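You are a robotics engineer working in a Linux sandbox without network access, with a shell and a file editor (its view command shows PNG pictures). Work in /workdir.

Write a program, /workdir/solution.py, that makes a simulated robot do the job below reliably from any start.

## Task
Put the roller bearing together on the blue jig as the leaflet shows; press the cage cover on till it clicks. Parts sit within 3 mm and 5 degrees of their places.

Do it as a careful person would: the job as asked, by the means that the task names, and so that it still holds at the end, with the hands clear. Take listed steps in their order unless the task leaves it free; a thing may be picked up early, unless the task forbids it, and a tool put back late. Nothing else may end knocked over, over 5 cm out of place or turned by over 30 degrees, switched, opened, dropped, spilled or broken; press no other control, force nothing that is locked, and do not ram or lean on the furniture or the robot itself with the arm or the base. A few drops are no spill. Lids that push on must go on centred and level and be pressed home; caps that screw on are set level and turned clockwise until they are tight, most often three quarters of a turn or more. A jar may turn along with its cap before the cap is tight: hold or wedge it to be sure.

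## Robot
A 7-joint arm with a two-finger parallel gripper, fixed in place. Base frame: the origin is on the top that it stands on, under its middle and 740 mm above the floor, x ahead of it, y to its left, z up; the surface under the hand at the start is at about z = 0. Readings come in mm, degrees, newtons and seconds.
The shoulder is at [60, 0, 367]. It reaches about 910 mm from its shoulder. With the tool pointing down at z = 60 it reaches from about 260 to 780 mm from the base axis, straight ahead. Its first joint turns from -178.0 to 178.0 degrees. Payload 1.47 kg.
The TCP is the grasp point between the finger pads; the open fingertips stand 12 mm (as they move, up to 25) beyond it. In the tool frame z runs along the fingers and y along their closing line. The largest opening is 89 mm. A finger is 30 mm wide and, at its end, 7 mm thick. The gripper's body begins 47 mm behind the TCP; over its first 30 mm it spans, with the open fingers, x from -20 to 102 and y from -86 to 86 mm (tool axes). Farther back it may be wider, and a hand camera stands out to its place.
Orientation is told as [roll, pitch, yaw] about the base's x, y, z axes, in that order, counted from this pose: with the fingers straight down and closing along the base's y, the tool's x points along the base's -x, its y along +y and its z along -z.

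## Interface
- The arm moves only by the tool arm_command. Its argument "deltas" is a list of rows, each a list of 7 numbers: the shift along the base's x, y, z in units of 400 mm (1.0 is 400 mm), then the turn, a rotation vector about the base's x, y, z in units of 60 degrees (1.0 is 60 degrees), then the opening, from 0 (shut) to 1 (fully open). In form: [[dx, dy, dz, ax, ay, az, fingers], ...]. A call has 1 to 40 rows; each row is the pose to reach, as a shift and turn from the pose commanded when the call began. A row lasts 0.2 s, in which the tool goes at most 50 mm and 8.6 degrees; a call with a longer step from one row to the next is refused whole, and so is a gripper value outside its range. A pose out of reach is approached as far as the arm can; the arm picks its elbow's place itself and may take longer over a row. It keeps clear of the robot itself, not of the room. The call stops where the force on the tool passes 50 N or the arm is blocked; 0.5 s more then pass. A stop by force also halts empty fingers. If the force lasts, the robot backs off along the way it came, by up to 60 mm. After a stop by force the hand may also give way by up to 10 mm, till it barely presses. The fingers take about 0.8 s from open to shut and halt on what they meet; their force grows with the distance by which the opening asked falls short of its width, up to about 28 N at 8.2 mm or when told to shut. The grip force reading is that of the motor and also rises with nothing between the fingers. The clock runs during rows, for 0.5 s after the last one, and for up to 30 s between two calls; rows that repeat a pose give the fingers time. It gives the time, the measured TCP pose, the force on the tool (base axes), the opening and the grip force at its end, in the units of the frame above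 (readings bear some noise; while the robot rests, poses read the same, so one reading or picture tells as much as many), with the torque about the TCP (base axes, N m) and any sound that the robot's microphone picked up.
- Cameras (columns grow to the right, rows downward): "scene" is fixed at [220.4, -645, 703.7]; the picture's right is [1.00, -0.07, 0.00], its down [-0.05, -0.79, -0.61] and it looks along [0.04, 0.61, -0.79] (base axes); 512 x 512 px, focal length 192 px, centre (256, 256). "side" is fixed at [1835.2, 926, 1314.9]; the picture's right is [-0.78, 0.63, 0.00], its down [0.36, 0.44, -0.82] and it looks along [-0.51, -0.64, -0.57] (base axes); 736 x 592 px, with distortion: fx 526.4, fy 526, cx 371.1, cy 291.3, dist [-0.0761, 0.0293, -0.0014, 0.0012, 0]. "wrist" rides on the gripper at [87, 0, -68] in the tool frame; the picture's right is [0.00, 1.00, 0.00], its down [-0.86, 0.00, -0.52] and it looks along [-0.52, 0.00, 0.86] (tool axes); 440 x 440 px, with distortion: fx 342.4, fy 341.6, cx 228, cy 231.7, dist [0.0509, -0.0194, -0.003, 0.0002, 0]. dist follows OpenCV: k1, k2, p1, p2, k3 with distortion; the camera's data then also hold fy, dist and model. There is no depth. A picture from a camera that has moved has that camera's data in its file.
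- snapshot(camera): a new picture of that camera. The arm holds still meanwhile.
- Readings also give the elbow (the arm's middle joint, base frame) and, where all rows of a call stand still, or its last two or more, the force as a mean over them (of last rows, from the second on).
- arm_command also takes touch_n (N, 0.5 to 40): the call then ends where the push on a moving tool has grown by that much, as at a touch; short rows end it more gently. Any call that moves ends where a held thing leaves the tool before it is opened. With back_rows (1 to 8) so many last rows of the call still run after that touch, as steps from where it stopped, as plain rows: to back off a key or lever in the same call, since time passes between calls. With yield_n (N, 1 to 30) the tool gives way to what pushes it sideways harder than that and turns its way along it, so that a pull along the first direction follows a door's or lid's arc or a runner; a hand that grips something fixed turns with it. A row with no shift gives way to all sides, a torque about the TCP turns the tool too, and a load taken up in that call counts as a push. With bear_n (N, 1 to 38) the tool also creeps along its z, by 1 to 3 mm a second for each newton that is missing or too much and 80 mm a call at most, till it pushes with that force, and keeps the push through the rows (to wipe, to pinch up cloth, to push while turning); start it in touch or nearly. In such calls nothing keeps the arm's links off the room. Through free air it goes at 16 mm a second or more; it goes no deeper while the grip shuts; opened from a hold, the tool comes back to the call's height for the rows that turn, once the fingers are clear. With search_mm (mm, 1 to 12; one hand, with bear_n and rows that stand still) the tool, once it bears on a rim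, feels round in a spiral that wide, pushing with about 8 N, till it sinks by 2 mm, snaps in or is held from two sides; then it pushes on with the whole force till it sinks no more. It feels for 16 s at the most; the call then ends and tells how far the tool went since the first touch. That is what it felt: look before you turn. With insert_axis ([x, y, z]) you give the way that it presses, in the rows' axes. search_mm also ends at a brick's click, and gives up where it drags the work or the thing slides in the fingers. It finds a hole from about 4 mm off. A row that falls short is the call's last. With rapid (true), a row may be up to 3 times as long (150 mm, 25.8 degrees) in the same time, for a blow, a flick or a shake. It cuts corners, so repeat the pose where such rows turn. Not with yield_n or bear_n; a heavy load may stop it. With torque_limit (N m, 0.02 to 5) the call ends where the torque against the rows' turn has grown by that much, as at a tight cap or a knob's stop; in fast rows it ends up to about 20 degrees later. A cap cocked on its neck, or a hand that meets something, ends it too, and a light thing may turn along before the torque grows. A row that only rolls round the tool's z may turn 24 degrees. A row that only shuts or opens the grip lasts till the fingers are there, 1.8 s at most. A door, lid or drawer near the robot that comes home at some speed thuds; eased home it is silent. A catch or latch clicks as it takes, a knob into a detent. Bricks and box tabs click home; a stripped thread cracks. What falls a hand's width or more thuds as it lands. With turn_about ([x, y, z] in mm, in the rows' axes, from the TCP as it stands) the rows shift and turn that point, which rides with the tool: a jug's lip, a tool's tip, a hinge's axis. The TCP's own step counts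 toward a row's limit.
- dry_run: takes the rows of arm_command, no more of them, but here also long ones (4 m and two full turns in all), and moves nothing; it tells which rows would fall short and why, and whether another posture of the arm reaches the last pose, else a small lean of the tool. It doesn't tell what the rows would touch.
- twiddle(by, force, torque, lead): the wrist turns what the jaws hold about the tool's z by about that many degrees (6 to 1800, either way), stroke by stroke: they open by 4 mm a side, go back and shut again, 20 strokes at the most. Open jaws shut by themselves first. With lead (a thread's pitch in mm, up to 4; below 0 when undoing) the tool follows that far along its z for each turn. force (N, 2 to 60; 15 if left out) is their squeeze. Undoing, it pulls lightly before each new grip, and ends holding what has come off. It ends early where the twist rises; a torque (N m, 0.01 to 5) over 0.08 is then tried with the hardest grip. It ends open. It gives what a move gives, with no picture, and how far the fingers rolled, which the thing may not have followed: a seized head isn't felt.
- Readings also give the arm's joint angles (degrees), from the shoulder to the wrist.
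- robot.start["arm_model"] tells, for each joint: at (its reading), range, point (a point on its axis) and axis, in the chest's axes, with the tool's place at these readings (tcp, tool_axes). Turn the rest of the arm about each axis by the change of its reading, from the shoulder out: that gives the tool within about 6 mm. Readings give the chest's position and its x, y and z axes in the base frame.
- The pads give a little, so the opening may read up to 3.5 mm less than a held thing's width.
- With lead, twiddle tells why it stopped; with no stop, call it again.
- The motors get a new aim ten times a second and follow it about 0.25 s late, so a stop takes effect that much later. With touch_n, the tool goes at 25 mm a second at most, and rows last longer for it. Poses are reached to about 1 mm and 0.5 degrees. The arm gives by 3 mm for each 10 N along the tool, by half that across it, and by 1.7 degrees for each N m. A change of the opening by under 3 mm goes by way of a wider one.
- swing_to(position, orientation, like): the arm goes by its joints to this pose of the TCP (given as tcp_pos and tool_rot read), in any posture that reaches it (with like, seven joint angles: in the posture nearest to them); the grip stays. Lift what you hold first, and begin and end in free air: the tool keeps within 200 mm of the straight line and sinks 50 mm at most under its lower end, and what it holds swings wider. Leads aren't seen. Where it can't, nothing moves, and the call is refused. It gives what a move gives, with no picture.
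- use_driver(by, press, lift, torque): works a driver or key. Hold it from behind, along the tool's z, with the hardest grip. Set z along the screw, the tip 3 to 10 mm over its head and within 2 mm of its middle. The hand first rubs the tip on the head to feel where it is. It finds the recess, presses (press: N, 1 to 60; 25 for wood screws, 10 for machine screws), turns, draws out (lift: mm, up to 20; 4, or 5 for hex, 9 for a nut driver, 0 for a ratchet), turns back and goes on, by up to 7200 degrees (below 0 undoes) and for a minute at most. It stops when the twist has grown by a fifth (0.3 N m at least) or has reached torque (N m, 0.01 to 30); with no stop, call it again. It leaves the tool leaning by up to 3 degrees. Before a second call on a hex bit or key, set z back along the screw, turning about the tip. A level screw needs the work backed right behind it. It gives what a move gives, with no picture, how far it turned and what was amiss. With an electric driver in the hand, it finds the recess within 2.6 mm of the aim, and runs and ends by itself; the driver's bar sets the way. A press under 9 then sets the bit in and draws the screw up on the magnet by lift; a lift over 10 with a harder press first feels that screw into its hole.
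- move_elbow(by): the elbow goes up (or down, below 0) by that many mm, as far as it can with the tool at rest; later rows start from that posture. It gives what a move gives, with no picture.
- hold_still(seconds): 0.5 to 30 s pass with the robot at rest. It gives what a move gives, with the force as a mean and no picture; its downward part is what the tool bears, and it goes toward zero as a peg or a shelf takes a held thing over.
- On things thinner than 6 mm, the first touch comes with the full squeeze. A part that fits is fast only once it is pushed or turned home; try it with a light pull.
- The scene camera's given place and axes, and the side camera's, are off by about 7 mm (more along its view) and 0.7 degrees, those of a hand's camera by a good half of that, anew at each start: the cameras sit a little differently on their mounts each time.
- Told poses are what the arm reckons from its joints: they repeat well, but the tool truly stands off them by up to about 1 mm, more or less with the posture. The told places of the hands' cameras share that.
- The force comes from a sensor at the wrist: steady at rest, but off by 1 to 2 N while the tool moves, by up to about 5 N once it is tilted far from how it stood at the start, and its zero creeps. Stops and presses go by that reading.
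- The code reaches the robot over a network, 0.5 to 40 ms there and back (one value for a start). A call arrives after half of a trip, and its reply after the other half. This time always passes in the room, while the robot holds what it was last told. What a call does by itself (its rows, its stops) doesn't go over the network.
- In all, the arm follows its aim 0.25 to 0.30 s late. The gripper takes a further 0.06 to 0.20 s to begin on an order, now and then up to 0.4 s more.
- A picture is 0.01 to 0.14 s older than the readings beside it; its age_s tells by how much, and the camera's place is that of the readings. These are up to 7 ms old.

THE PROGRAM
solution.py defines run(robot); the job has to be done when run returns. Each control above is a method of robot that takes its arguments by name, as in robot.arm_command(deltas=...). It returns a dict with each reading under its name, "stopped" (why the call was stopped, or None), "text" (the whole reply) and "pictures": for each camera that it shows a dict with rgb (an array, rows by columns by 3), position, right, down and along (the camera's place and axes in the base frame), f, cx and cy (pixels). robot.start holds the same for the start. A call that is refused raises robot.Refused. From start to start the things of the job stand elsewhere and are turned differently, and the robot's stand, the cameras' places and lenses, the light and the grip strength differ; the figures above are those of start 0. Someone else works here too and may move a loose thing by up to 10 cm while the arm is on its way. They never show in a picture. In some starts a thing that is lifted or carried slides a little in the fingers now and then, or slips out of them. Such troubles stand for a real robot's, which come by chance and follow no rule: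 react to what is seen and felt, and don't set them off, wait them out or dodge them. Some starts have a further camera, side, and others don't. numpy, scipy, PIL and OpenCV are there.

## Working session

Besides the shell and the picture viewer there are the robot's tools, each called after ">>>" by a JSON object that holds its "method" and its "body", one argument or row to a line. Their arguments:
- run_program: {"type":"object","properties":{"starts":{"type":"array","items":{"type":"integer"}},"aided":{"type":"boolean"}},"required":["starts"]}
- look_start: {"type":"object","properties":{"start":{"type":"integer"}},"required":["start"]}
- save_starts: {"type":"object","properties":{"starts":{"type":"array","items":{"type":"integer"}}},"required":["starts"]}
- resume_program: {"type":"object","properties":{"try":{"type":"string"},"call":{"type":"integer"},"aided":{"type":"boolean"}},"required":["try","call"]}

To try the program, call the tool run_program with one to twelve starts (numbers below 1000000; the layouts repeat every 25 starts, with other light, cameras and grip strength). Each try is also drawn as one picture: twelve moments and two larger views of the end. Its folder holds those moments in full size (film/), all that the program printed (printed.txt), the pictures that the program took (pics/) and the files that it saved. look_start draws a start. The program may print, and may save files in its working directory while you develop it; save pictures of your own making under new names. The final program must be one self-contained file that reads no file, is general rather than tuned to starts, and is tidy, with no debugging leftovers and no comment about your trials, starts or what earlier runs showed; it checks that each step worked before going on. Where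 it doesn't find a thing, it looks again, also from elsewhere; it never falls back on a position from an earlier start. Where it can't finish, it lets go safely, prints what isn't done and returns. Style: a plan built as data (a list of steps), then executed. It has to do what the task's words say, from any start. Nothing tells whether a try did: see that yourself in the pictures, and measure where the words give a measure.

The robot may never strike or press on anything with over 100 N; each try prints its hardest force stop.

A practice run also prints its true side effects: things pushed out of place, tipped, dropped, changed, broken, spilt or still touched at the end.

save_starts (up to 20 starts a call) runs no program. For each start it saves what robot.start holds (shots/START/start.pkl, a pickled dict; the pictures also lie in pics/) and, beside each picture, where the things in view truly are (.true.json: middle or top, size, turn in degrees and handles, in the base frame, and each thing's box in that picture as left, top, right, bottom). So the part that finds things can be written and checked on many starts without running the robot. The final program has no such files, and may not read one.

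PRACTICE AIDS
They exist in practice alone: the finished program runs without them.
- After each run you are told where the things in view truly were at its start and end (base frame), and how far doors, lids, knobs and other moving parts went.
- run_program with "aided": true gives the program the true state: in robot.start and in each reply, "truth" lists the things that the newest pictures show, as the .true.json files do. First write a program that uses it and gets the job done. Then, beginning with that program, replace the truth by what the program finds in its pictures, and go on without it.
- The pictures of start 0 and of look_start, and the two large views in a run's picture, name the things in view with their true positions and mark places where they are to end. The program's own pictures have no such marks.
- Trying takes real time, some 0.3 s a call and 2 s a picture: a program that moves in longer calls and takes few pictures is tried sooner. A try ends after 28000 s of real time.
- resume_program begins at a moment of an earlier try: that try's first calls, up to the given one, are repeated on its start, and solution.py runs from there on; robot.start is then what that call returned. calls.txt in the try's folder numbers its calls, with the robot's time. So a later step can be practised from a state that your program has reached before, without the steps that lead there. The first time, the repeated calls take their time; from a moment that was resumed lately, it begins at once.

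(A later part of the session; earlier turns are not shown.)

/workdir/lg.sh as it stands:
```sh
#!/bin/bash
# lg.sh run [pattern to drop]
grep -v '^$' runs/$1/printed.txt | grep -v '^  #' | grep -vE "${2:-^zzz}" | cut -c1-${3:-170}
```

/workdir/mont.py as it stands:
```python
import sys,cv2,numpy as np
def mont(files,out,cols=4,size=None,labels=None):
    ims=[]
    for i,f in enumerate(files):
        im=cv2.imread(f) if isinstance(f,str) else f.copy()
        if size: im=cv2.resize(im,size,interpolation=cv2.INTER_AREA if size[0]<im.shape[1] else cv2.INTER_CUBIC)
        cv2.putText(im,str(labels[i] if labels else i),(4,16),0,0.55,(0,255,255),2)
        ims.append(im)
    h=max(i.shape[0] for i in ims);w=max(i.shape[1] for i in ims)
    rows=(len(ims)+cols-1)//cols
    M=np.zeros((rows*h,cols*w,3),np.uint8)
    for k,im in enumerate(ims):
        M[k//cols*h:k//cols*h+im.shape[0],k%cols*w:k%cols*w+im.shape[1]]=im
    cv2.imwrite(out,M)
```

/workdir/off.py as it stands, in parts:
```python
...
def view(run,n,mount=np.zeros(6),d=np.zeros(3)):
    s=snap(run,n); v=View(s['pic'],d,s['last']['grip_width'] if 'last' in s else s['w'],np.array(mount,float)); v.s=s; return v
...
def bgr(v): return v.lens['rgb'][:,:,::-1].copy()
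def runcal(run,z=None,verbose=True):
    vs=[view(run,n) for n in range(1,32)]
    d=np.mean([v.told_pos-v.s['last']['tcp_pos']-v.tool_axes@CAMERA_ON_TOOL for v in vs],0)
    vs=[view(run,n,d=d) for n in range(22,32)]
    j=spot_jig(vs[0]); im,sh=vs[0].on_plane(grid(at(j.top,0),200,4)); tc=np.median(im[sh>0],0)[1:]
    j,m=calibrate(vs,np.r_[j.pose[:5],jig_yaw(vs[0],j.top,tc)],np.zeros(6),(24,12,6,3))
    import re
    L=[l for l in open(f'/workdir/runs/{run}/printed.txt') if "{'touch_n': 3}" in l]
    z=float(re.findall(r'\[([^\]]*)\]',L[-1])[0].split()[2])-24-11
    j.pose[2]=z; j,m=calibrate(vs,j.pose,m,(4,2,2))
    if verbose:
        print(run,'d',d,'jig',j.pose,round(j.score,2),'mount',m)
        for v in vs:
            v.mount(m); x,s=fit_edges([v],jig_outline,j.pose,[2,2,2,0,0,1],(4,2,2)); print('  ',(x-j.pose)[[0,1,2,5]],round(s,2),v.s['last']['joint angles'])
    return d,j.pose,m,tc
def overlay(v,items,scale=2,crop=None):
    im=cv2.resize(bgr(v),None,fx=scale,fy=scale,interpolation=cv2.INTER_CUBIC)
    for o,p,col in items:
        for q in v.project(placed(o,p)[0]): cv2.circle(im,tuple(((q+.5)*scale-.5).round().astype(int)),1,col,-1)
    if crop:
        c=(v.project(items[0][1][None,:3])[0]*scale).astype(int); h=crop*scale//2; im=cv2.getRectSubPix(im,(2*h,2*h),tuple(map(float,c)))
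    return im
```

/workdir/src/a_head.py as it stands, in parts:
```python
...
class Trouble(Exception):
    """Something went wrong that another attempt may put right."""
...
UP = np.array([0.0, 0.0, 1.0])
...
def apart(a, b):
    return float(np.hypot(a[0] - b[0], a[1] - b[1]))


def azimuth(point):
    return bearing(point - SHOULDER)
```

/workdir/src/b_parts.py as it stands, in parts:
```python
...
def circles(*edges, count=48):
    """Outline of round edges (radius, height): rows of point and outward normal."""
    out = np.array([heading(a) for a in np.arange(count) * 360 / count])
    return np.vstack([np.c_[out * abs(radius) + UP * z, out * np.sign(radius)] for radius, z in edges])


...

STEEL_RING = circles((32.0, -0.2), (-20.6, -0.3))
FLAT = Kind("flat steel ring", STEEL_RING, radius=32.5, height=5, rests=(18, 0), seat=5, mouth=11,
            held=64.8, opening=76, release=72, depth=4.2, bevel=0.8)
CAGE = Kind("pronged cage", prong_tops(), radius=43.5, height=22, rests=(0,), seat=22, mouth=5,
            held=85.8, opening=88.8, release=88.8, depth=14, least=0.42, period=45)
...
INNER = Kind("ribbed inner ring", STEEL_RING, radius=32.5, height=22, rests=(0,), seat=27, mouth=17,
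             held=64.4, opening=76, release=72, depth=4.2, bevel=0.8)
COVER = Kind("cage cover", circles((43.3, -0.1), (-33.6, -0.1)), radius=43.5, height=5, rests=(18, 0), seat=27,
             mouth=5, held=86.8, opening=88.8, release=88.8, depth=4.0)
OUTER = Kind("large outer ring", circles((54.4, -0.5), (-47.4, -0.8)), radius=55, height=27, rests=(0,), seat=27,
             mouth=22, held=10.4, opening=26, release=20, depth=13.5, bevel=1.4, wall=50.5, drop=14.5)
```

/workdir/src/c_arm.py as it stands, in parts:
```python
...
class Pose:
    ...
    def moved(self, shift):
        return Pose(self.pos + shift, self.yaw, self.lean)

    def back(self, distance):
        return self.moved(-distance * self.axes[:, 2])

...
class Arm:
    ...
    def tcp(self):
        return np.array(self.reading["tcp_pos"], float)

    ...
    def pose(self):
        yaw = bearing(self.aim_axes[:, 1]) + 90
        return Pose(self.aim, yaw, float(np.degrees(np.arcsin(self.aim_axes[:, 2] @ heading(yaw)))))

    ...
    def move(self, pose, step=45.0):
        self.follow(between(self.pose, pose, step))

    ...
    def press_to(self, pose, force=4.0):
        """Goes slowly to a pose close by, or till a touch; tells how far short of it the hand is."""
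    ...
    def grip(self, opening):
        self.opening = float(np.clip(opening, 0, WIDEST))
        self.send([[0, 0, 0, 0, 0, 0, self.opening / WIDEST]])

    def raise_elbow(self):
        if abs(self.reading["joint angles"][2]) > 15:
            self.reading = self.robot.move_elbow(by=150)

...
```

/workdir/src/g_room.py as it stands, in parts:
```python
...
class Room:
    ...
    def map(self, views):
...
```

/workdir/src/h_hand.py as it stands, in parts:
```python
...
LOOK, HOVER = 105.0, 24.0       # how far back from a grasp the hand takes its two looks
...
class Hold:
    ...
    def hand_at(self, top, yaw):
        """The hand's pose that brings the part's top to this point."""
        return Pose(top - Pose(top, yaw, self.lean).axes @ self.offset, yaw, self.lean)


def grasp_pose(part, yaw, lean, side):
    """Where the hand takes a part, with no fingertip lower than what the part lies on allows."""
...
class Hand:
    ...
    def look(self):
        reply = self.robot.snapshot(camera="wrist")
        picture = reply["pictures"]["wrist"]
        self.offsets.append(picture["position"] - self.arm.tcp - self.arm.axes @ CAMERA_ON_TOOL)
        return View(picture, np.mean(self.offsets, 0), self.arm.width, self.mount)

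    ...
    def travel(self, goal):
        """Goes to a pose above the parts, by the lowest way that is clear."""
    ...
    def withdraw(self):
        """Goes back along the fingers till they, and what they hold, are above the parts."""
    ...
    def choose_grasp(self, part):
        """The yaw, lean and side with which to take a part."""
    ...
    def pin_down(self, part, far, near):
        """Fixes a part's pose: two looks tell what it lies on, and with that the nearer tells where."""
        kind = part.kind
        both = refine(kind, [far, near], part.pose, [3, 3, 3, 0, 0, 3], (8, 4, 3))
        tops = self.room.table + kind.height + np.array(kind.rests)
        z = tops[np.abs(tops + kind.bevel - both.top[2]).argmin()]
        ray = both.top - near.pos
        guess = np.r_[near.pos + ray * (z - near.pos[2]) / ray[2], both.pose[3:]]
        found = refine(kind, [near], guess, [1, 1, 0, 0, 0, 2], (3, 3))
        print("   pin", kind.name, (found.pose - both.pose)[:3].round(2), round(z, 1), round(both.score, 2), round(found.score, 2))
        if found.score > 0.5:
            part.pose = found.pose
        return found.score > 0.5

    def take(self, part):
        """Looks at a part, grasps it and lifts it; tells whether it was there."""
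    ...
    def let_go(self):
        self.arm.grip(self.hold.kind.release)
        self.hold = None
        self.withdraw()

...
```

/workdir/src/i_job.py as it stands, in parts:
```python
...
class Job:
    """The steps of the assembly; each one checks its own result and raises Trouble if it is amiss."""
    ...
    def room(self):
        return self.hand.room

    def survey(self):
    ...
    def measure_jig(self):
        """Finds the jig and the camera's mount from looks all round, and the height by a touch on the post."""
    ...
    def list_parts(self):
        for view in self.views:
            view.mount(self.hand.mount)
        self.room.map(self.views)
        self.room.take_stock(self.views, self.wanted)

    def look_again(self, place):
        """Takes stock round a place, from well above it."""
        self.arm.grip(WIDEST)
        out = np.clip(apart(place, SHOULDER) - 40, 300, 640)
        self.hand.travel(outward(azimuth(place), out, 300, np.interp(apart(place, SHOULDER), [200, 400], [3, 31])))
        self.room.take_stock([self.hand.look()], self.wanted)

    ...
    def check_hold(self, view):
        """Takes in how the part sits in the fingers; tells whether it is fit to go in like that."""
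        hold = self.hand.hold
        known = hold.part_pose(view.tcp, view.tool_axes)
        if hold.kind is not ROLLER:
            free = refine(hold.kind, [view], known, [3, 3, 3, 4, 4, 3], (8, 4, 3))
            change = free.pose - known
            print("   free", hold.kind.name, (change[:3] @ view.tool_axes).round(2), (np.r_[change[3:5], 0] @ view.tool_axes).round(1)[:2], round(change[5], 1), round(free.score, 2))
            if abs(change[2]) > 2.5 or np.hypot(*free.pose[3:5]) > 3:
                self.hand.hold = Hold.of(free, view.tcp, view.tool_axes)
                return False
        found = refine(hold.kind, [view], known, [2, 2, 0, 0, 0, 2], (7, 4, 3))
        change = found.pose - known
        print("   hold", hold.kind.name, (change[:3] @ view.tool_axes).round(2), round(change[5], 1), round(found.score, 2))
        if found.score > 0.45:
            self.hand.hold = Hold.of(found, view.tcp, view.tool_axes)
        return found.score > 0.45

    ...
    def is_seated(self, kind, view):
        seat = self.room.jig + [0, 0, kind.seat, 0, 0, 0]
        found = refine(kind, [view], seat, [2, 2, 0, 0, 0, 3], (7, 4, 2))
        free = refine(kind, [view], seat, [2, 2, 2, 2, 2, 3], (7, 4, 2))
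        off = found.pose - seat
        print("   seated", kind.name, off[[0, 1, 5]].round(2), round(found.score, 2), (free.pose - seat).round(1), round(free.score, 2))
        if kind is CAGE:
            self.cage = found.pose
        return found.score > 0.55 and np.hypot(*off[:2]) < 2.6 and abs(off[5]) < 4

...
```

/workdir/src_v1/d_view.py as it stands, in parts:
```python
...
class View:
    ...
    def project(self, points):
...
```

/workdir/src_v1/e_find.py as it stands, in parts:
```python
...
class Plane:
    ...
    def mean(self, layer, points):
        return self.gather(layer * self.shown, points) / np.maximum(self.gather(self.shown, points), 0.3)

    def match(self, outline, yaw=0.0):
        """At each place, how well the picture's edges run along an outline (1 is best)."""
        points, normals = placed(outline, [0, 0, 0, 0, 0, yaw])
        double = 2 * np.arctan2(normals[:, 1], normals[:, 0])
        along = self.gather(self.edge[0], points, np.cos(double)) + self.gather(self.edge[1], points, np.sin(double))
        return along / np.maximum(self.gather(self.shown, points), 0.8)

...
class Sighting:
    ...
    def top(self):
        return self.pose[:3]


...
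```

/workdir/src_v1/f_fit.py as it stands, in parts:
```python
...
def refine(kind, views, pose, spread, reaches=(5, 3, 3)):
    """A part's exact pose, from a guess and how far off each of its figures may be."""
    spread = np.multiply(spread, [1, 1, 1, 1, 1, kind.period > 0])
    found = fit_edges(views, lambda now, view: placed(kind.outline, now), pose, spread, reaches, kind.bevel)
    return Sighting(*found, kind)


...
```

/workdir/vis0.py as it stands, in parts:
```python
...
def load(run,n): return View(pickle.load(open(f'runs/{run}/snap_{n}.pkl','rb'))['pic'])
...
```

>>> {"method": "run_program", "body": {
  "starts": [6,31,56,81],
  "aided": true
}}

```text
start 6: the program ran to its end; ended at 634 s after 451 calls; force stops 0; side effects: none; picture: runs/019_start6/film.png
truly, at the start (base frame, mm): flat steel ring middle [628.0, 228.0, 21.0], turned -4.0 degrees; pronged cage middle [252.0, 364.0, 11.0], turned 0.0 degrees; ribbed inner ring middle [448.0, 436.0, 11.0], turned 91.0 degrees; large outer ring middle [676.0, 377.0, 14.0], turned 20.0 degrees; bearing roller middle [173.0, 395.0, 9.0], turned 94.0 degrees; bearing roller middle [356.0, 146.0, 9.0], turned 140.0 degrees; bearing roller middle [131.0, 389.0, 9.0], turned 135.0 degrees; bearing roller middle [544.0, 150.0, 9.0], turned 156.0 degrees; bearing roller middle [188.0, 254.0, 13.0], turned -15.0 degrees; bearing roller middle [521.0, 374.0, 9.0], turned -84.0 degrees; bearing roller middle [332.0, 364.0, 9.0], turned -27.0 degrees; bearing roller middle [74.0, 261.0, 9.0], turned 39.0 degrees; cage cover middle [742.0, 221.0, 20.0], turned -4.0 degrees; shallow tray middle [225.0, 243.0, 6.0], turned 0.0 degrees
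truly, at the end (base frame, mm): flat steel ring middle [628.0, 228.0, 21.0], turned -4.0 degrees; pronged cage middle [252.0, 364.0, 11.0], turned 0.0 degrees; ribbed inner ring middle [448.0, 436.0, 11.0], turned 91.0 degrees; large outer ring middle [676.0, 377.0, 14.0], turned 20.0 degrees; bearing roller middle [173.0, 395.0, 9.0], turned 94.0 degrees; bearing roller middle [392.0, 118.0, 9.0], turned -73.0 degrees; bearing roller middle [131.0, 389.0, 9.0], turned 135.0 degrees; bearing roller middle [556.0, 121.0, 9.0], turned -164.0 degrees; bearing roller middle [188.0, 254.0, 13.0], turned -15.0 degrees; bearing roller middle [522.0, 373.0, 9.0], turned -84.0 degrees; bearing roller middle [313.0, 380.0, 9.0], turned 51.0 degrees; bearing roller middle [74.0, 261.0, 9.0], turned 39.0 degrees; cage cover middle [742.0, 221.0, 20.0], turned -4.0 degrees; leaflet middle [466.0, 599.0, 133.0], turned -2.0 degrees; ring rest middle [693.0, 224.0, 9.0], turned -4.0 degrees; shallow tray middle [225.0, 243.0, 6.0], turned 0.0 degrees

start 31: the program ran to its end; ended at 686 s after 466 calls; force stops 0; side effects: none; picture: runs/019_start31/film.png
truly, at the start (base frame, mm): flat steel ring middle [628.0, 228.0, 21.0], turned -4.0 degrees; pronged cage middle [252.0, 364.0, 11.0], turned 0.0 degrees; ribbed inner ring middle [448.0, 436.0, 11.0], turned 91.0 degrees; large outer ring middle [676.0, 377.0, 14.0], turned 20.0 degrees; bearing roller middle [173.0, 395.0, 9.0], turned 94.0 degrees; bearing roller middle [356.0, 146.0, 9.0], turned 140.0 degrees; bearing roller middle [131.0, 389.0, 9.0], turned 135.0 degrees; bearing roller middle [544.0, 150.0, 9.0], turned 156.0 degrees; bearing roller middle [521.0, 374.0, 9.0], turned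 -84.0 degrees; cage cover middle [742.0, 221.0, 20.0], turned -4.0 degrees; ring rest middle [693.0, 224.0, 9.0], turned -4.0 degrees; shallow tray middle [225.0, 243.0, 6.0], turned 0.0 degrees
truly, at the end (base frame, mm): flat steel ring middle [628.0, 228.0, 21.0], turned -4.0 degrees; pronged cage middle [252.0, 364.0, 11.0], turned 0.0 degrees; ribbed inner ring middle [448.0, 436.0, 11.0], turned 91.0 degrees; large outer ring middle [676.0, 377.0, 14.0], turned 20.0 degrees; bearing roller middle [173.0, 395.0, 9.0], turned 94.0 degrees; bearing roller middle [297.0, 114.0, 9.0], turned 141.0 degrees; bearing roller middle [131.0, 389.0, 9.0], turned 135.0 degrees; bearing roller middle [553.0, 154.0, 9.0], turned 160.0 degrees; cage cover middle [742.0, 221.0, 20.0], turned -4.0 degrees; ring rest middle [693.0, 224.0, 9.0], turned -4.0 degrees; shallow tray middle [225.0, 243.0, 6.0], turned 0.0 degrees; leaflet middle [466.0, 599.0, 133.0], turned -2.0 degrees

start 56: the program ran to its end; ended at 673 s after 464 calls; force stops 0; side effects: none; picture: runs/019_start56/film.png
truly, at the start (base frame, mm): flat steel ring middle [628.0, 228.0, 21.0], turned -4.0 degrees; pronged cage middle [252.0, 364.0, 11.0], turned 0.0 degrees; ribbed inner ring middle [448.0, 436.0, 11.0], turned 91.0 degrees; large outer ring middle [676.0, 377.0, 14.0], turned 20.0 degrees; bearing roller middle [173.0, 395.0, 9.0], turned 94.0 degrees; bearing roller middle [356.0, 146.0, 9.0], turned 140.0 degrees; bearing roller middle [131.0, 389.0, 9.0], turned 135.0 degrees; bearing roller middle [544.0, 150.0, 9.0], turned 156.0 degrees; bearing roller middle [332.0, 364.0, 9.0], turned -27.0 degrees; bearing roller middle [74.0, 261.0, 9.0],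 turned 39.0 degrees; cage cover middle [742.0, 221.0, 20.0], turned -4.0 degrees; ring rest middle [693.0, 224.0, 9.0], turned -4.0 degrees; shallow tray middle [225.0, 243.0, 6.0], turned 0.0 degrees
truly, at the end (base frame, mm): flat steel ring middle [628.0, 228.0, 21.0], turned -4.0 degrees; pronged cage middle [252.0, 364.0, 11.0], turned 0.0 degrees; ribbed inner ring middle [448.0, 436.0, 11.0], turned 91.0 degrees; large outer ring middle [676.0, 377.0, 14.0], turned 20.0 degrees; bearing roller middle [173.0, 395.0, 9.0], turned 94.0 degrees; bearing roller middle [352.0, 166.0, 9.0], turned -154.0 degrees; bearing roller middle [131.0, 389.0, 9.0], turned 135.0 degrees; bearing roller middle [520.0, 133.0, 9.0], turned 162.0 degrees; bearing roller middle [332.0, 364.0, 9.0], turned -27.0 degrees; bearing roller middle [74.0, 261.0, 9.0], turned 39.0 degrees; cage cover middle [742.0, 221.0, 20.0], turned -4.0 degrees; ring rest middle [693.0, 224.0, 9.0], turned -4.0 degrees; shallow tray middle [225.0, 243.0, 6.0], turned 0.0 degrees

start 81: the program ran to its end; ended at 668 s after 466 calls; force stops 0; side effects: none; picture: runs/019_start81/film.png
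truly, at the start (base frame, mm): flat steel ring middle [628.0, 228.0, 21.0], turned -4.0 degrees; pronged cage middle [252.0, 364.0, 11.0], turned 0.0 degrees; ribbed inner ring middle [448.0, 436.0, 11.0], turned 91.0 degrees; large outer ring middle [676.0, 377.0, 14.0], turned 20.0 degrees; bearing roller middle [173.0, 395.0, 9.0], turned 94.0 degrees; bearing roller middle [356.0, 146.0, 9.0], turned 140.0 degrees; bearing roller middle [544.0, 150.0, 9.0], turned 156.0 degrees; bearing roller middle [188.0, 254.0, 13.0], turned -15.0 degrees; bearing roller middle [521.0, 374.0, 9.0], turned -84.0 degrees; bearing roller middle [332.0, 364.0, 9.0], turned -27.0 degrees; cage cover middle [742.0, 221.0, 20.0], turned -4.0 degrees; shallow tray middle [225.0, 243.0, 6.0], turned 0.0 degrees; leaflet middle [466.0, 599.0, 133.0], turned -2.0 degrees
truly, at the end (base frame, mm): flat steel ring middle [628.0, 228.0, 21.0], turned -4.0 degrees; pronged cage middle [252.0, 364.0, 11.0], turned 0.0 degrees; ribbed inner ring middle [448.0, 436.0, 11.0], turned 91.0 degrees; large outer ring middle [676.0, 377.0, 14.0], turned 20.0 degrees; bearing roller middle [547.0, 152.0, 9.0], turned 159.0 degrees; cage cover middle [742.0, 221.0, 20.0], turned -4.0 degrees; ring rest middle [693.0, 224.0, 9.0], turned -4.0 degrees; shallow tray middle [225.0, 243.0, 6.0], turned 0.0 degrees; leaflet middle [466.0, 599.0, 133.0], turned -2.0 degrees
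```

```bash
cd /workdir; for r in 6 31 56 81; do ./lg.sh 019_start$r zzz 700; done
```

```text
X lost ([392.0, 118.0, 9.0], 90)
X lost ([556.0, 121.0, 9.0], 90)
X lost ([313.0, 380.0, 9.0], 90)
X {15.5: [0.2, 0.0, -0.3, -0.4, -0.5, 0.1, -0.4, -0.3, 0.1, 'SLIP@1.9', -0.2, -0.6, -0.3, 0.3, -0.5, -0.4, 'SLIP@1.7', 0.0, 0.0, -0.2], 7.5: [-0.1, 0.0, 0.1, -0.2, -0.5, 0.0, -0.1, -0.3, 'SLIP@1.8', 0.3, 0.3, -0.1, 0.4, -0.4, 0.6, -0.2, -0.4, -0.5, 0.3, 'SLIP@1.7', -0.3]}
cpu 1.1
X lost ([297.0, 114.0, 9.0], 0)
X {15.5: [-0.3, -0.3, -0.3, 0.0, 'SLIP@1.8', -0.4, -0.4, -0.3, -0.2, 0.2, 0.2, -0.1, -0.2, -0.5, 0.0, -0.1, -0.3, -0.3, 0.0, 0.1, -0.1, -0.2], 7.5: [0.2, -0.1, -0.5, 0.2, -0.2, -0.1, 0.0, -0.6, -0.3, -0.4, -0.4, -0.2, -0.1, 0.1, -0.5, 0.0, 0.0, -0.2, -0.2, -0.2, -0.2]}
cpu 1.1
X lost ([352.0, 166.0, 9.0], 90)
X {15.5: [0.1, 0.0, 1.7, 0.2, 0.3, 0.0, 0.1, -0.3, -0.2, -0.6, -0.3, -0.4, -0.3, 0.0, -0.9, -0.1, 0.1, -0.6, 0.6, 'SLIP@8.2', -0.2], 7.5: [0.2, 0.1, -0.2, -0.4, -0.1, 0.0, 0.1, 0.0, -0.4, 0.1, 0.6, 0.2, -0.1, -0.4, 0.0, 'SLIP@2.1', -0.4, -0.9, -0.5, -0.4, 0.1, -0.3]}
cpu 1.1
X lost ([276.0, 123.0, 9.0], 0)
X {15.5: ['SLIP@1.7', 0.3, 0.1, 0.1, 0.0, 0.3, -0.4, 0.1, -0.2, -0.2, -0.1, 0.5, 0.1, -0.5, -0.4, -0.2, -0.2, -0.2, -0.1, -0.2, 0.0, 0.3], 7.5: [-0.3, -0.2, -0.3, -0.2, -0.2, -0.2, 0.1, 0.2, 0.1, -0.6, -0.7, -0.1, 0.2, -0.1, -0.4, 0.2, 0.1, -0.4, 0.5, -0.8, 0.4]}
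cpu 1.1
```

```bash
cd /workdir; ls runs | tail -12; wc -l src/*; for r in 6 56; do grep -v '^$' runs/019_start$r/printed.txt | grep -B3 -A0 "X lost" | grep -E "snap|lost" | cut -c1-100; done
```

```text
016_start1
017_start0
017_start1
017_start17
017_start3
017_start5
017_start6
018_start6
019_start31
019_start56
019_start6
019_start81
   55 src/a_head.py
   62 src/b_parts.py
  184 src/c_arm.py
   67 src/d_view.py
   33 src/dev.py
   95 src/e_find.py
   91 src/f_fit.py
  128 src/g_room.py
  223 src/h_hand.py
  265 src/i_job.py
 1203 total
  #196 snap 4
X lost ([392.0, 118.0, 9.0], 90)
  #368 snap 9
X lost ([556.0, 121.0, 9.0], 90)
  #436 snap 12
X lost ([313.0, 380.0, 9.0], 90)
  #341 snap 5
X lost ([352.0, 166.0, 9.0], 90)
```

```bash
cd /workdir; python - <<'E'
from off import *
ims=[];lab=[]
for run,n in (('019_start6',4),('019_start6',9),('019_start6',12),('019_start56',5)):
    v=view(run,n)
    for t in v.s['truth']:
        if 'roller' in t['name'] and t['tilt']==90:
            print(run,n,t)
            c=v.project(np.array([t['centre']]))[0]
            im=cv2.getRectSubPix(bgr(v),(80,80),tuple(map(float,c))); ims.append(cv2.resize(im,None,fx=4,fy=4,interpolation=cv2.INTER_CUBIC)); lab.append(f'{run[4:]} {n} {c.round()}')
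mont(ims,'v/a.png',4,labels=lab)
E
```

```text
019_start6 4 {'name': 'bearing roller', 'centre': [392.0, 118.0, 9.0], 'size': [18.0, 18.0, 17.0], 'yaw': -73.0, 'tilt': 90, 'foot_top_z': [-3.0, 21.0]}
019_start6 9 {'name': 'bearing roller', 'centre': [392.0, 118.0, 9.0], 'size': [18.0, 18.0, 17.0], 'yaw': -73.0, 'tilt': 90, 'foot_top_z': [-3.0, 21.0]}
019_start6 9 {'name': 'bearing roller', 'centre': [556.0, 121.0, 9.0], 'size': [18.0, 18.0, 17.0], 'yaw': -164.0, 'tilt': 90, 'foot_top_z': [-3.0, 21.0]}
019_start6 12 {'name': 'bearing roller', 'centre': [392.0, 118.0, 9.0], 'size': [18.0, 18.0, 17.0], 'yaw': -73.0, 'tilt': 90, 'foot_top_z': [-3.0, 21.0]}
019_start6 12 {'name': 'bearing roller', 'centre': [556.0, 121.0, 9.0], 'size': [18.0, 18.0, 17.0], 'yaw': -164.0, 'tilt': 90, 'foot_top_z': [-3.0, 21.0]}
019_start6 12 {'name': 'bearing roller', 'centre': [313.0, 380.0, 9.0], 'size': [18.0, 18.0, 17.0], 'yaw': 51.0, 'tilt': 90, 'foot_top_z': [-1.0, 19.0]}
019_start56 5 {'name': 'bearing roller', 'centre': [352.0, 166.0, 9.0], 'size': [18.0, 18.0, 17.0], 'yaw': -154.0, 'tilt': 90, 'foot_top_z': [-3.0, 21.0]}
```

View /workdir/v/a.png

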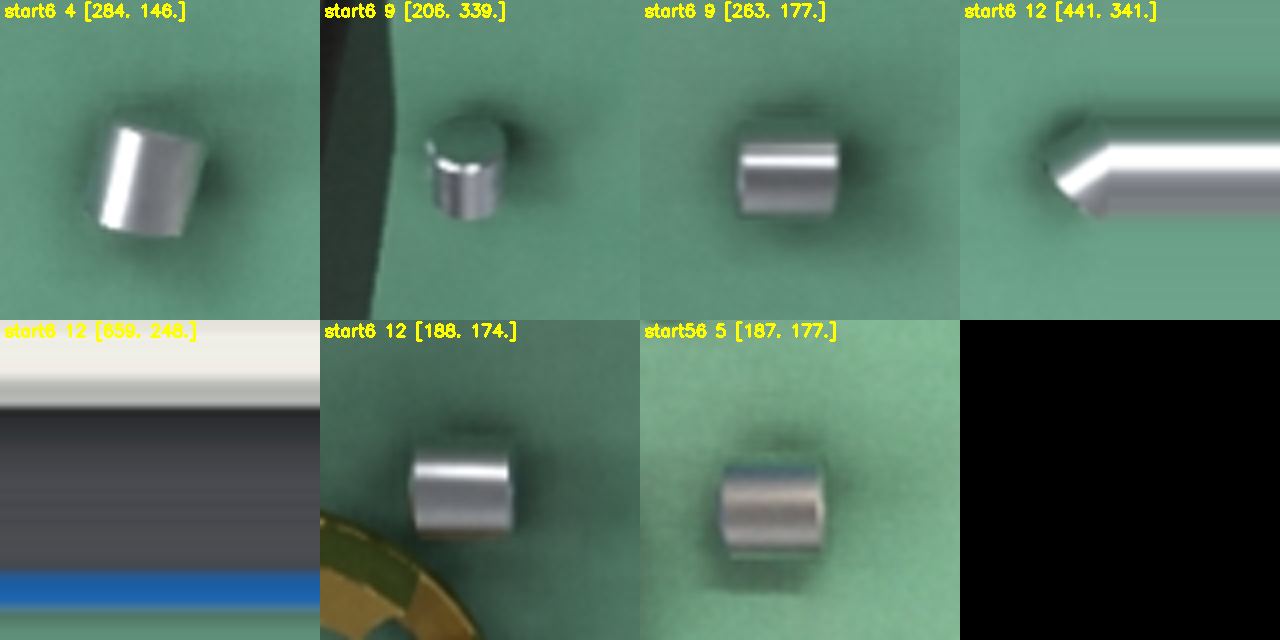

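```bash
cd /workdir; for r in 1 17; do grep -v '^$' runs/017_start$r/printed.txt | grep -v dry | grep -B7 -A9 -E "short [56]" | cut -c1-150; echo; done
```

```text
  #161 snap 45
   hold roller [-0.82  0.04  0.  ] 0.0 1.0
   cage [ 1.09 -0.47  0.31] 0.75
  #162 arm_c 4  t182.8 [489.4 -242.1 82.3] [0.0 -0.3 90.0] F[-0.2 -0.2 -0.1] w17.6 g28.0 J[-11 31 -17 122 19 30 47]  
  #163 arm_c 4  t184.1 [489.3 -242.1 82.8] [0.0 -0.3 90.0] F[-0.1 -0.4 -0.2] w17.6 g28.6 J[-11 31 -17 122 19 30 47]  
  #164 arm_c 4 {'touch_n': 5} t185.5 [489.2 -242.1 75.2] [-0.3 0.0 90.6] F[-0.6 0.2 -0.5] w17.6 g27.8 J[-12 32 -17 122 19 28 46]  
  #165 arm_c 7 {'touch_n': 7} t187.1 [488.5 -242.6 69.1] [-0.2 0.2 90.5] F[-0.9 0.7 1.0] w17.6 g28.1 J[-12 33 -16 122 20 27 46] stopped in row 6: the 
   short 6.2
  #166 arm_c 4  t188.5 [488.9 -242.2 89.8] [-0.3 0.2 90.5] F[-0.3 -0.3 -0.3] w17.6 g28.0 J[-11 30 -18 123 18 29 47]  
  #168 arm_c 2  t189.5 [488.9 -242.1 90.6] [-0.3 0.2 90.5] F[-0.2 -0.2 -0.1] w17.6 g28.6 J[-11 30 -18 123 18 30 47]  
  #169 snap 46
   hold roller [0.06 0.03 0.  ] 0.0 1.0
   cage [ 0.62 -0.85 -0.48] 0.79
  #170 arm_c 4  t190.9 [488.2 -243.4 83.6] [-0.2 0.2 89.5] F[-0.3 -0.4 -0.3] w17.6 g28.1 J[-11 31 -18 123 19 29 48]  
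  #171 arm_c 4  t192.2 [488.2 -243.2 83.1] [0.1 -0.1 89.5] F[0.0 -0.2 0.0] w17.6 g28.1 J[-11 31 -18 122 19 29 48]  
  #172 arm_c 4  t193.6 [489.0 -242.5 82.6] [0.1 -0.1 89.5] F[-0.1 0.0 -0.2] w17.6 g28.0 J[-11 31 -18 122 19 29 48]  
  #173 arm_c 4 {'touch_n': 5} t194.9 [488.8 -242.7 74.9] [-0.2 0.2 89.5] F[0.1 -0.2 0.0] w17.6 g28.1 J[-11 32 -17 123 19 28 47]  
--
  #381 snap 74
   hold roller [-0.79  0.19 -0.  ] 0.0 1.0
   cage [ 0.6  -1.39  0.39] 0.72
  #382 arm_c 4  t420.7 [478.1 -267.1 82.5] [0.3 0.1 -134.4] F[-0.2 -0.1 0.2] w17.6 g27.6 J[-33 30 0 123 0 28 -78]  
  #383 arm_c 4  t422.0 [478.2 -267.3 82.1] [0.3 0.1 -134.4] F[-0.3 -0.2 -0.1] w17.6 g28.5 J[-33 30 0 122 0 27 -78]  
  #384 arm_c 4 {'touch_n': 5} t423.4 [478.8 -267.5 74.3] [-0.2 0.1 -134.9] F[-0.4 -0.2 0.1] w17.6 g27.5 J[-33 31 0 122 0 27 -78]  
  #385 arm_c 7 {'touch_n': 7} t424.9 [478.3 -267.2 68.9] [-0.1 0.2 -134.9] F[-0.6 0.3 0.8] w17.6 g27.9 J[-33 32 0 122 0 26 -78] stopped in row 5: the 
   short 6.5
  #386 arm_c 4  t426.3 [478.0 -267.4 89.6] [-0.1 0.2 -134.9] F[-0.2 -0.1 0.0] w17.6 g27.7 J[-33 29 0 122 0 29 -78]  
  #388 arm_c 2  t427.3 [478.7 -268.0 90.4] [-0.1 0.2 -134.9] F[-0.3 -0.2 0.0] w17.6 g28.1 J[-33 29 0 122 0 29 -78]  
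  #389 snap 75
   hold roller [0.01 0.   0.  ] 0.0 1.0
   cage [ 0.26 -1.3   0.07] 0.74
  #390 arm_c 4  t428.7 [478.2 -267.7 83.3] [-0.1 0.2 -134.9] F[-0.2 -0.1 0.2] w17.6 g27.7 J[-33 30 0 122 0 28 -78]  
  #391 arm_c 4  t430.0 [478.1 -267.5 82.6] [-0.1 0.2 -134.9] F[-0.1 -0.1 0.0] w17.6 g28.3 J[-33 30 0 122 0 28 -78]  
  #392 arm_c 4 {'touch_n': 5} t431.4 [478.3 -267.7 74.2] [-0.1 0.2 -134.9] F[-0.4 -0.3 0.1] w17.6 g27.4 J[-33 31 0 122 0 27 -78]  
  #393 arm_c 7 {'touch_n': 7} t433.3 [477.9 -267.0 62.5] [-0.1 0.2 -134.9] F[-1.8 0.9 4.7] w17.6 g28.5 J[-33 33 0 122 0 26 -78]  
```

```bash
cd /workdir; cat >> off.py <<'E'
def events(run,pat):
    import re
    last=None; out=[]
    for l in open(f'/workdir/runs/{run}/printed.txt'):
        mm=re.match(r'\s+#\d+ snap (\d+)',l)
        if mm: last=int(mm.group(1))
        elif re.search(pat,l): out.append((last,l.strip()))
    return out
_cal={}
def cal(run):
    f=f'/workdir/runs/{run}/cal.pkl'
    if not os.path.exists(f): pickle.dump(runcal(run,verbose=False),open(f,'wb'))
    return pickle.load(open(f,'rb'))
def tr(v,name): return [t for t in v.s['truth'] or [] if name in t['name']]
E
python - <<'E'
from off import *
ims=[]
for run in ('017_start1','017_start17','017_start3'):
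    d,J,m,tc=cal(run)
    ev=events(run,'pin cage cover')
    n=ev[1][0] if len(ev)>1 else ev[0][0]
    v=view(run,n,m,d); t=tr(v,'cover')[0]; print(run,n,t,J)
    z=J[2]-22+(23 if t['centre'][2]>10 else 5)
    f=refine(COVER,[v],np.r_[t['centre'][:2],z,0,0,0],[2,2,0,0,0,0]); print(f.pose,f.score)
    ims.append(overlay(v,[(COVER.outline,f.pose,(0,0,255))],2)[200:880,100:780])
mont(ims,'v/a.png',3)
E
```

```text
017_start1 85 {'name': 'cage cover', 'centre': [729.0, -256.0, 20.0], 'size': [87.0, 87.0, 5.0], 'yaw': 1.0, 'tilt': 0, 'foot_top_z': [18.0, 23.0]} [ 450.46 -240.78   33.4     0.      0.     -0.22]
[ 728.77 -256.66   34.4     0.      0.      0.  ] 0.1875
017_start17 81 {'name': 'cage cover', 'centre': [591.0, 341.0, 2.0], 'size': [87.0, 87.0, 5.0], 'yaw': 36.0, 'tilt': 0, 'foot_top_z': [0.0, 5.0]} [558.98 148.49  33.4    0.     0.   -45.2 ]
[592.62 342.45  16.4    0.     0.     0.  ] 0.23958333333333334
017_start3 80 {'name': 'cage cover', 'centre': [672.0, 113.0, 20.0], 'size': [87.0, 87.0, 5.0], 'yaw': 18.0, 'tilt': 0, 'foot_top_z': [18.0, 23.0]} [400.15 209.86  33.2    0.     0.    -0.15]
[672.62 112.53  34.2    0.     0.     0.  ] 0.2604166666666667
```

View /workdir/v/a.png

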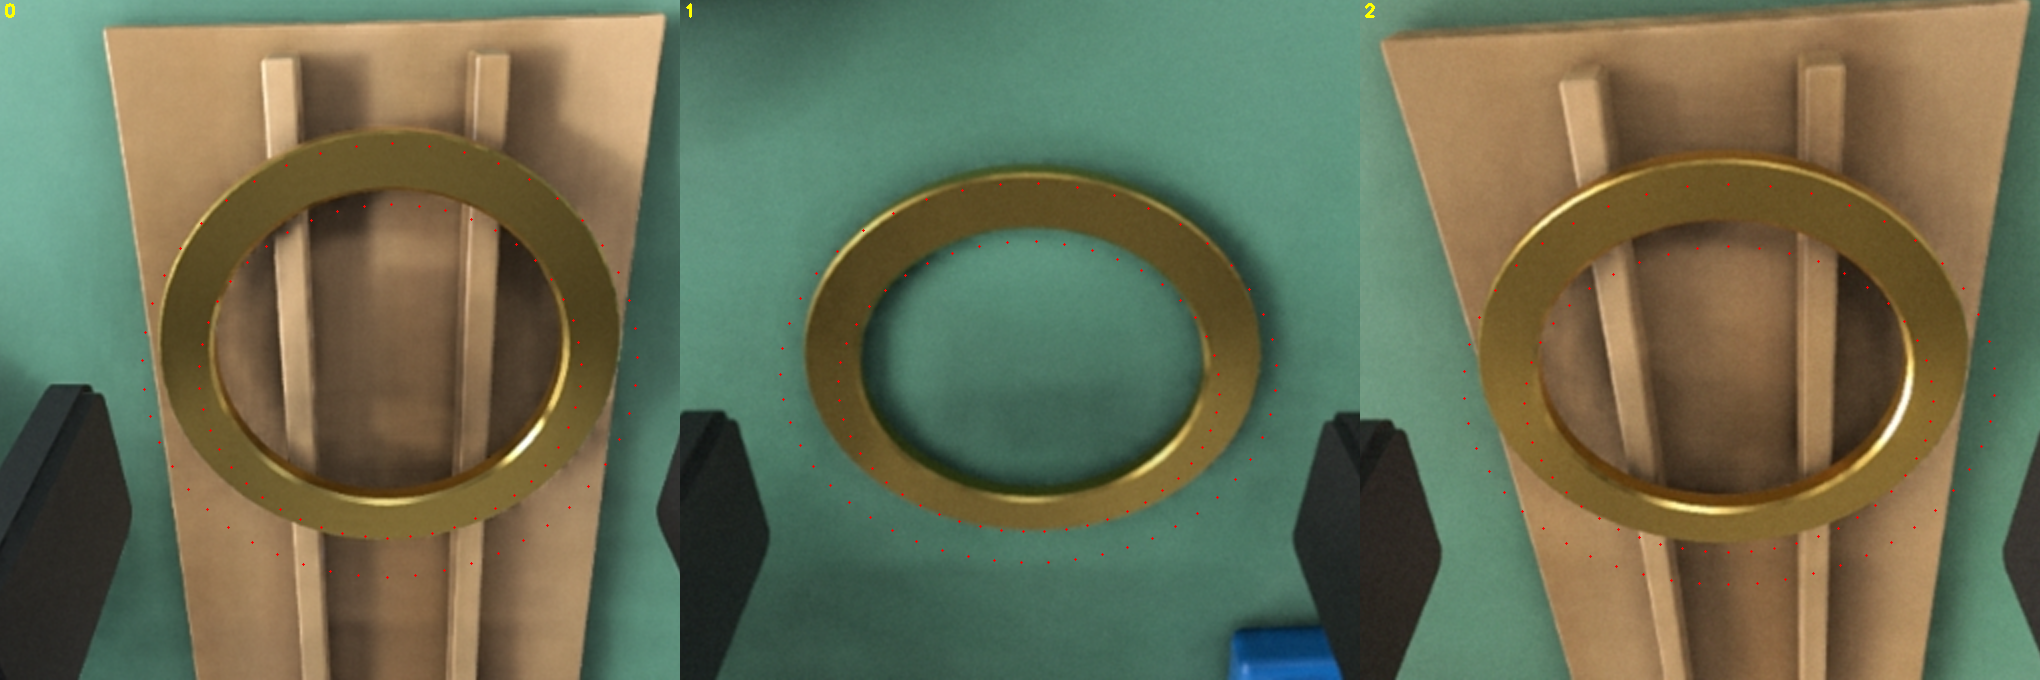

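```bash
cd /workdir; sed -i 's/L\[-1\])\[0\]/L[0])[0]/' off.py; rm runs/*/cal.pkl; cat > t13.py <<'E'
from off import *
import dataclasses
RUNS=['017_start0','017_start1','017_start17','017_start3','017_start5','017_start6']
def samples(K):
    S=[]
    for run in RUNS:
        d,J,m,tc=cal(run); tab=J[2]-22
        for n,l in events(run,'pin '+K.name)[:3]:
            v=view(run,n,m,d); t=tr(v,K.name)[0]
            z=tab+K.height+(18 if t['foot_top_z'][0]>10 else 0)
            S.append(('pin',run,v,np.r_[t['centre'][:2],z,0,0,0],view(run,n-1,m,d)))
        for n,l in events(run,'seated '+K.name):
            v=view(run,n,m,d); t=tr(v,K.name)[0]
            S.append(('seat',run,v,np.r_[t['centre'][:2],J[2]+K.seat,0,0,0],None))
    return S
def ev(K,S):
    R=[]
    for tag,run,v,p,far in S:
        f=refine(K,[v],p,[2,2,0,0,0,0],(5,3,3)); g=refine(K,[v],f.pose,[2,2,3,0,0,0],(3,3))
        b=refine(K,[v,far],f.pose,[2,2,3,0,0,0],(5,3,3)).pose[2]-p[2] if far else np.nan
        R.append((tag=='pin',f.score,g.pose[2]-p[2],b,*((f.pose-p)[:3]@v.tool_axes)[:2]))
    R=np.array(R); P=R[R[:,0]==1]; Q=R[R[:,0]==0]
    return f'pin score {P[:,1].mean():.2f} min {P[:,1].min():.2f} dz1 {P[:,2].mean():.2f}±{P[:,2].std():.2f} dz2 {P[:,3].mean():.2f}±{P[:,3].std():.2f} x {P[:,4].mean():.2f}±{P[:,4].std():.2f}| seat {Q[:,1].mean():.2f} min {Q[:,1].min():.2f} dz {Q[:,2].mean():.2f}±{Q[:,2].std():.2f}'
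for K,opts in ((COVER,[(43.3,-.1,33.6,-.1,0),(43.0,-.5,34,-.5,1),(43.2,-.7,33.8,-.7,1),(43.0,-.8,34,-.8,1.3),(43.2,-1,33.8,-1,1.3),(42.8,-.7,34,-.7,1.3)]),
               (OUTER,[(54.4,-.5,47.4,-.8,1.4),(54.3,-.8,47.3,-.8,1.6),(54.2,-.8,47.2,-.8,2),(54.5,-.5,47.5,-.5,2)]),
               (INNER,[(32,-.2,20.6,-.3,.8),(32,-.5,20.6,-.6,1.2),(32.1,-.4,20.7,-.5,1.2)]),
               (FLAT,[(32,-.2,20.6,-.3,.8),(32,-.5,20.6,-.6,1.2),(32.1,-.4,20.7,-.5,1.2)])):
    S=samples(K); print(K.name,len(S))
    for o in opts:
        print('  ',o,ev(dataclasses.replace(K,outline=circles((o[0],o[1]),(-o[2],o[3])),bevel=o[4]),S))
E
python t13.py
```

```text
cage cover 15
   (43.3, -0.1, 33.6, -0.1, 0) pin score 0.53 min 0.42 dz1 -1.27±0.43 dz2 -1.44±0.39 x 0.52±0.38| seat 0.66 min 0.55 dz -1.73±0.43
   (43.0, -0.5, 34, -0.5, 1) pin score 0.89 min 0.81 dz1 -0.24±0.34 dz2 -0.29±0.47 x -0.05±0.38| seat 0.96 min 0.94 dz 0.01±0.68
   (43.2, -0.7, 33.8, -0.7, 1) pin score 0.95 min 0.83 dz1 -0.28±0.27 dz2 -0.24±0.40 x -0.05±0.39| seat 0.97 min 0.94 dz -0.38±0.61
   (43.0, -0.8, 34, -0.8, 1.3) pin score 0.97 min 0.94 dz1 0.13±0.34 dz2 0.15±0.45 x -0.32±0.41| seat 0.97 min 0.92 dz 1.13±0.65
   (43.2, -1, 33.8, -1, 1.3) pin score 0.99 min 0.98 dz1 0.08±0.26 dz2 0.18±0.38 x -0.29±0.42| seat 0.99 min 0.98 dz 0.88±0.64
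   (42.8, -0.7, 34, -0.7, 1.3) pin score 0.96 min 0.92 dz1 0.41±0.39 dz2 0.29±0.51 x -0.35±0.39| seat 0.94 min 0.88 dz 1.66±0.63
large outer ring 9
   (54.4, -0.5, 47.4, -0.8, 1.4) pin score 0.90 min 0.86 dz1 0.42±0.74 dz2 0.06±0.49 x 0.01±0.51| seat 0.93 min 0.88 dz 0.83±0.78
   (54.3, -0.8, 47.3, -0.8, 1.6) pin score 0.91 min 0.87 dz1 0.61±0.62 dz2 0.68±0.46 x -0.47±0.50| seat 0.96 min 0.91 dz 0.80±0.64
   (54.2, -0.8, 47.2, -0.8, 2) pin score 0.88 min 0.75 dz1 0.51±0.19 dz2 0.84±0.39 x -0.79±0.24| seat 0.98 min 0.97 dz 0.80±0.49
   (54.5, -0.5, 47.5, -0.5, 2) pin score 0.97 min 0.92 dz1 0.31±0.66 dz2 0.10±0.43 x 0.07±0.38| seat 0.97 min 0.92 dz 0.54±0.66
ribbed inner ring 10
   (32, -0.2, 20.6, -0.3, 0.8) pin score 0.96 min 0.93 dz1 0.44±0.30 dz2 0.24±0.15 x 0.18±0.52| seat 0.95 min 0.94 dz 0.85±1.13
   (32, -0.5, 20.6, -0.6, 1.2) pin score 0.99 min 0.98 dz1 0.95±0.16 dz2 0.74±0.11 x -0.30±0.51| seat 0.98 min 0.97 dz 1.25±0.77
   (32.1, -0.4, 20.7, -0.5, 1.2) pin score 0.98 min 0.96 dz1 0.47±0.18 dz2 0.41±0.10 x -0.38±0.45| seat 0.98 min 0.97 dz 0.68±0.78
flat steel ring 12
   (32, -0.2, 20.6, -0.3, 0.8) pin score 0.99 min 0.96 dz1 -0.26±0.34 dz2 -0.19±0.23 x 0.08±0.64| seat 0.84 min 0.71 dz 0.25±0.69
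   (32, -0.5, 20.6, -0.6, 1.2) pin score 0.99 min 0.96 dz1 0.33±0.28 dz2 0.24±0.23 x -0.39±0.58| seat 0.91 min 0.82 dz -0.04±0.34
   (32.1, -0.4, 20.7, -0.5, 1.2) pin score 0.99 min 0.97 dz1 -0.16±0.28 dz2 -0.10±0.23 x -0.34±0.58| seat 0.90 min 0.88 dz -0.24±0.56
```

```bash
cd /workdir; python - <<'E'
s=open('src/b_parts.py').read()
s=s.replace('circles((32.0, -0.2), (-20.6, -0.3))','circles((32.1, -0.3), (-20.7, -0.4))').replace('bevel=0.8','bevel=1.2')
s=s.replace('circles((43.3, -0.1), (-33.6, -0.1))','circles((43.2, -0.8), (-33.8, -0.8))').replace('release=88.8, depth=4.0)','release=88.8, depth=4.0, bevel=1.2)')
s=s.replace('circles((54.4, -0.5), (-47.4, -0.8))','circles((54.5, -0.5), (-47.5, -0.5))').replace('bevel=1.4','bevel=2.0')
open('src/b_parts.py','w').write(s)
s=open('src/i_job.py').read()
s=s.replace('(7, 4, 2)','(7, 4, 3)')
open('src/i_job.py','w').write(s)
s=open('src/h_hand.py').read()
s=s.replace('np.abs(tops + kind.bevel - both.top[2])','np.abs(tops + 0.5 - both.top[2])')
open('src/h_hand.py','w').write(s)
E
cat > body.py <<'E'
def _body(robot):
    job=Job(robot); job.survey(); job.measure_jig(); job.list_parts(); hand=job.hand; a=job.arm; room=job.room
    def told(kind):
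        r=robot.snapshot(camera='wrist')
        return [(t['centre'],t['tilt']) for t in r['truth'] if kind.name in t['name'] and apart(t['centre'],a.tcp)<260]
    for kind,N in ((FLAT,18),(COVER,18),(INNER,14),(OUTER,14),(CAGE,14)):
        log=[]; n=0
        try:
          while n<N:
            parts=[p for p in room.parts if p.kind is kind]
            if not parts: log.append('GONE'); break
            p=parts[0]; top=p.top.copy()
            try:
                a.raise_elbow()
                if not hand.take(p): log.append('NOTSEEN'); break
                home=hand.hold.hand_at(top,a.pose.yaw)
                while True:
                    n+=1
                    a.move(a.pose.moved(UP*8),4)
                    if abs(a.width-kind.held)>3: raise Trouble('w')
                    a.move(home.moved(UP*12),14)
                    if abs(a.width-kind.held)>3: raise Trouble('w')
                    a.press_to(home.moved(-UP*0.5)); s=a.tcp[2]-home.pos[2]
                    if abs(a.width-kind.held)>3: raise Trouble('w')
                    if s>1.2: log.append(f'{n}:slide {s:.1f}')
                    if n>=N: room.parts.append(p); hand.let_go(); break
                    a.grip(kind.release)
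                    if s>1.2: a.move(home,4)
                    a.grip(0); hand.withdraw()
            except Trouble as e:
                z=a.tcp[2]; hand.hold=None; hand.withdraw()
                if p in room.parts: log.append(str(e)); break
                job.look_again(top); log.append(f'{n}:SLIP from {top.round()} -> {told(kind)}')
                yaw=azimuth(top)
                try:
                    hand.travel(grasp_pose(p,*hand.choose_grasp(p)).back(LOOK+20)); hand.look()
                except Trouble: pass
        except Trouble as e: log.append('T '+str(e))
        print('X',kind.name,n,log)
E
./mk.sh body
```

```text
1242 solution.py
```

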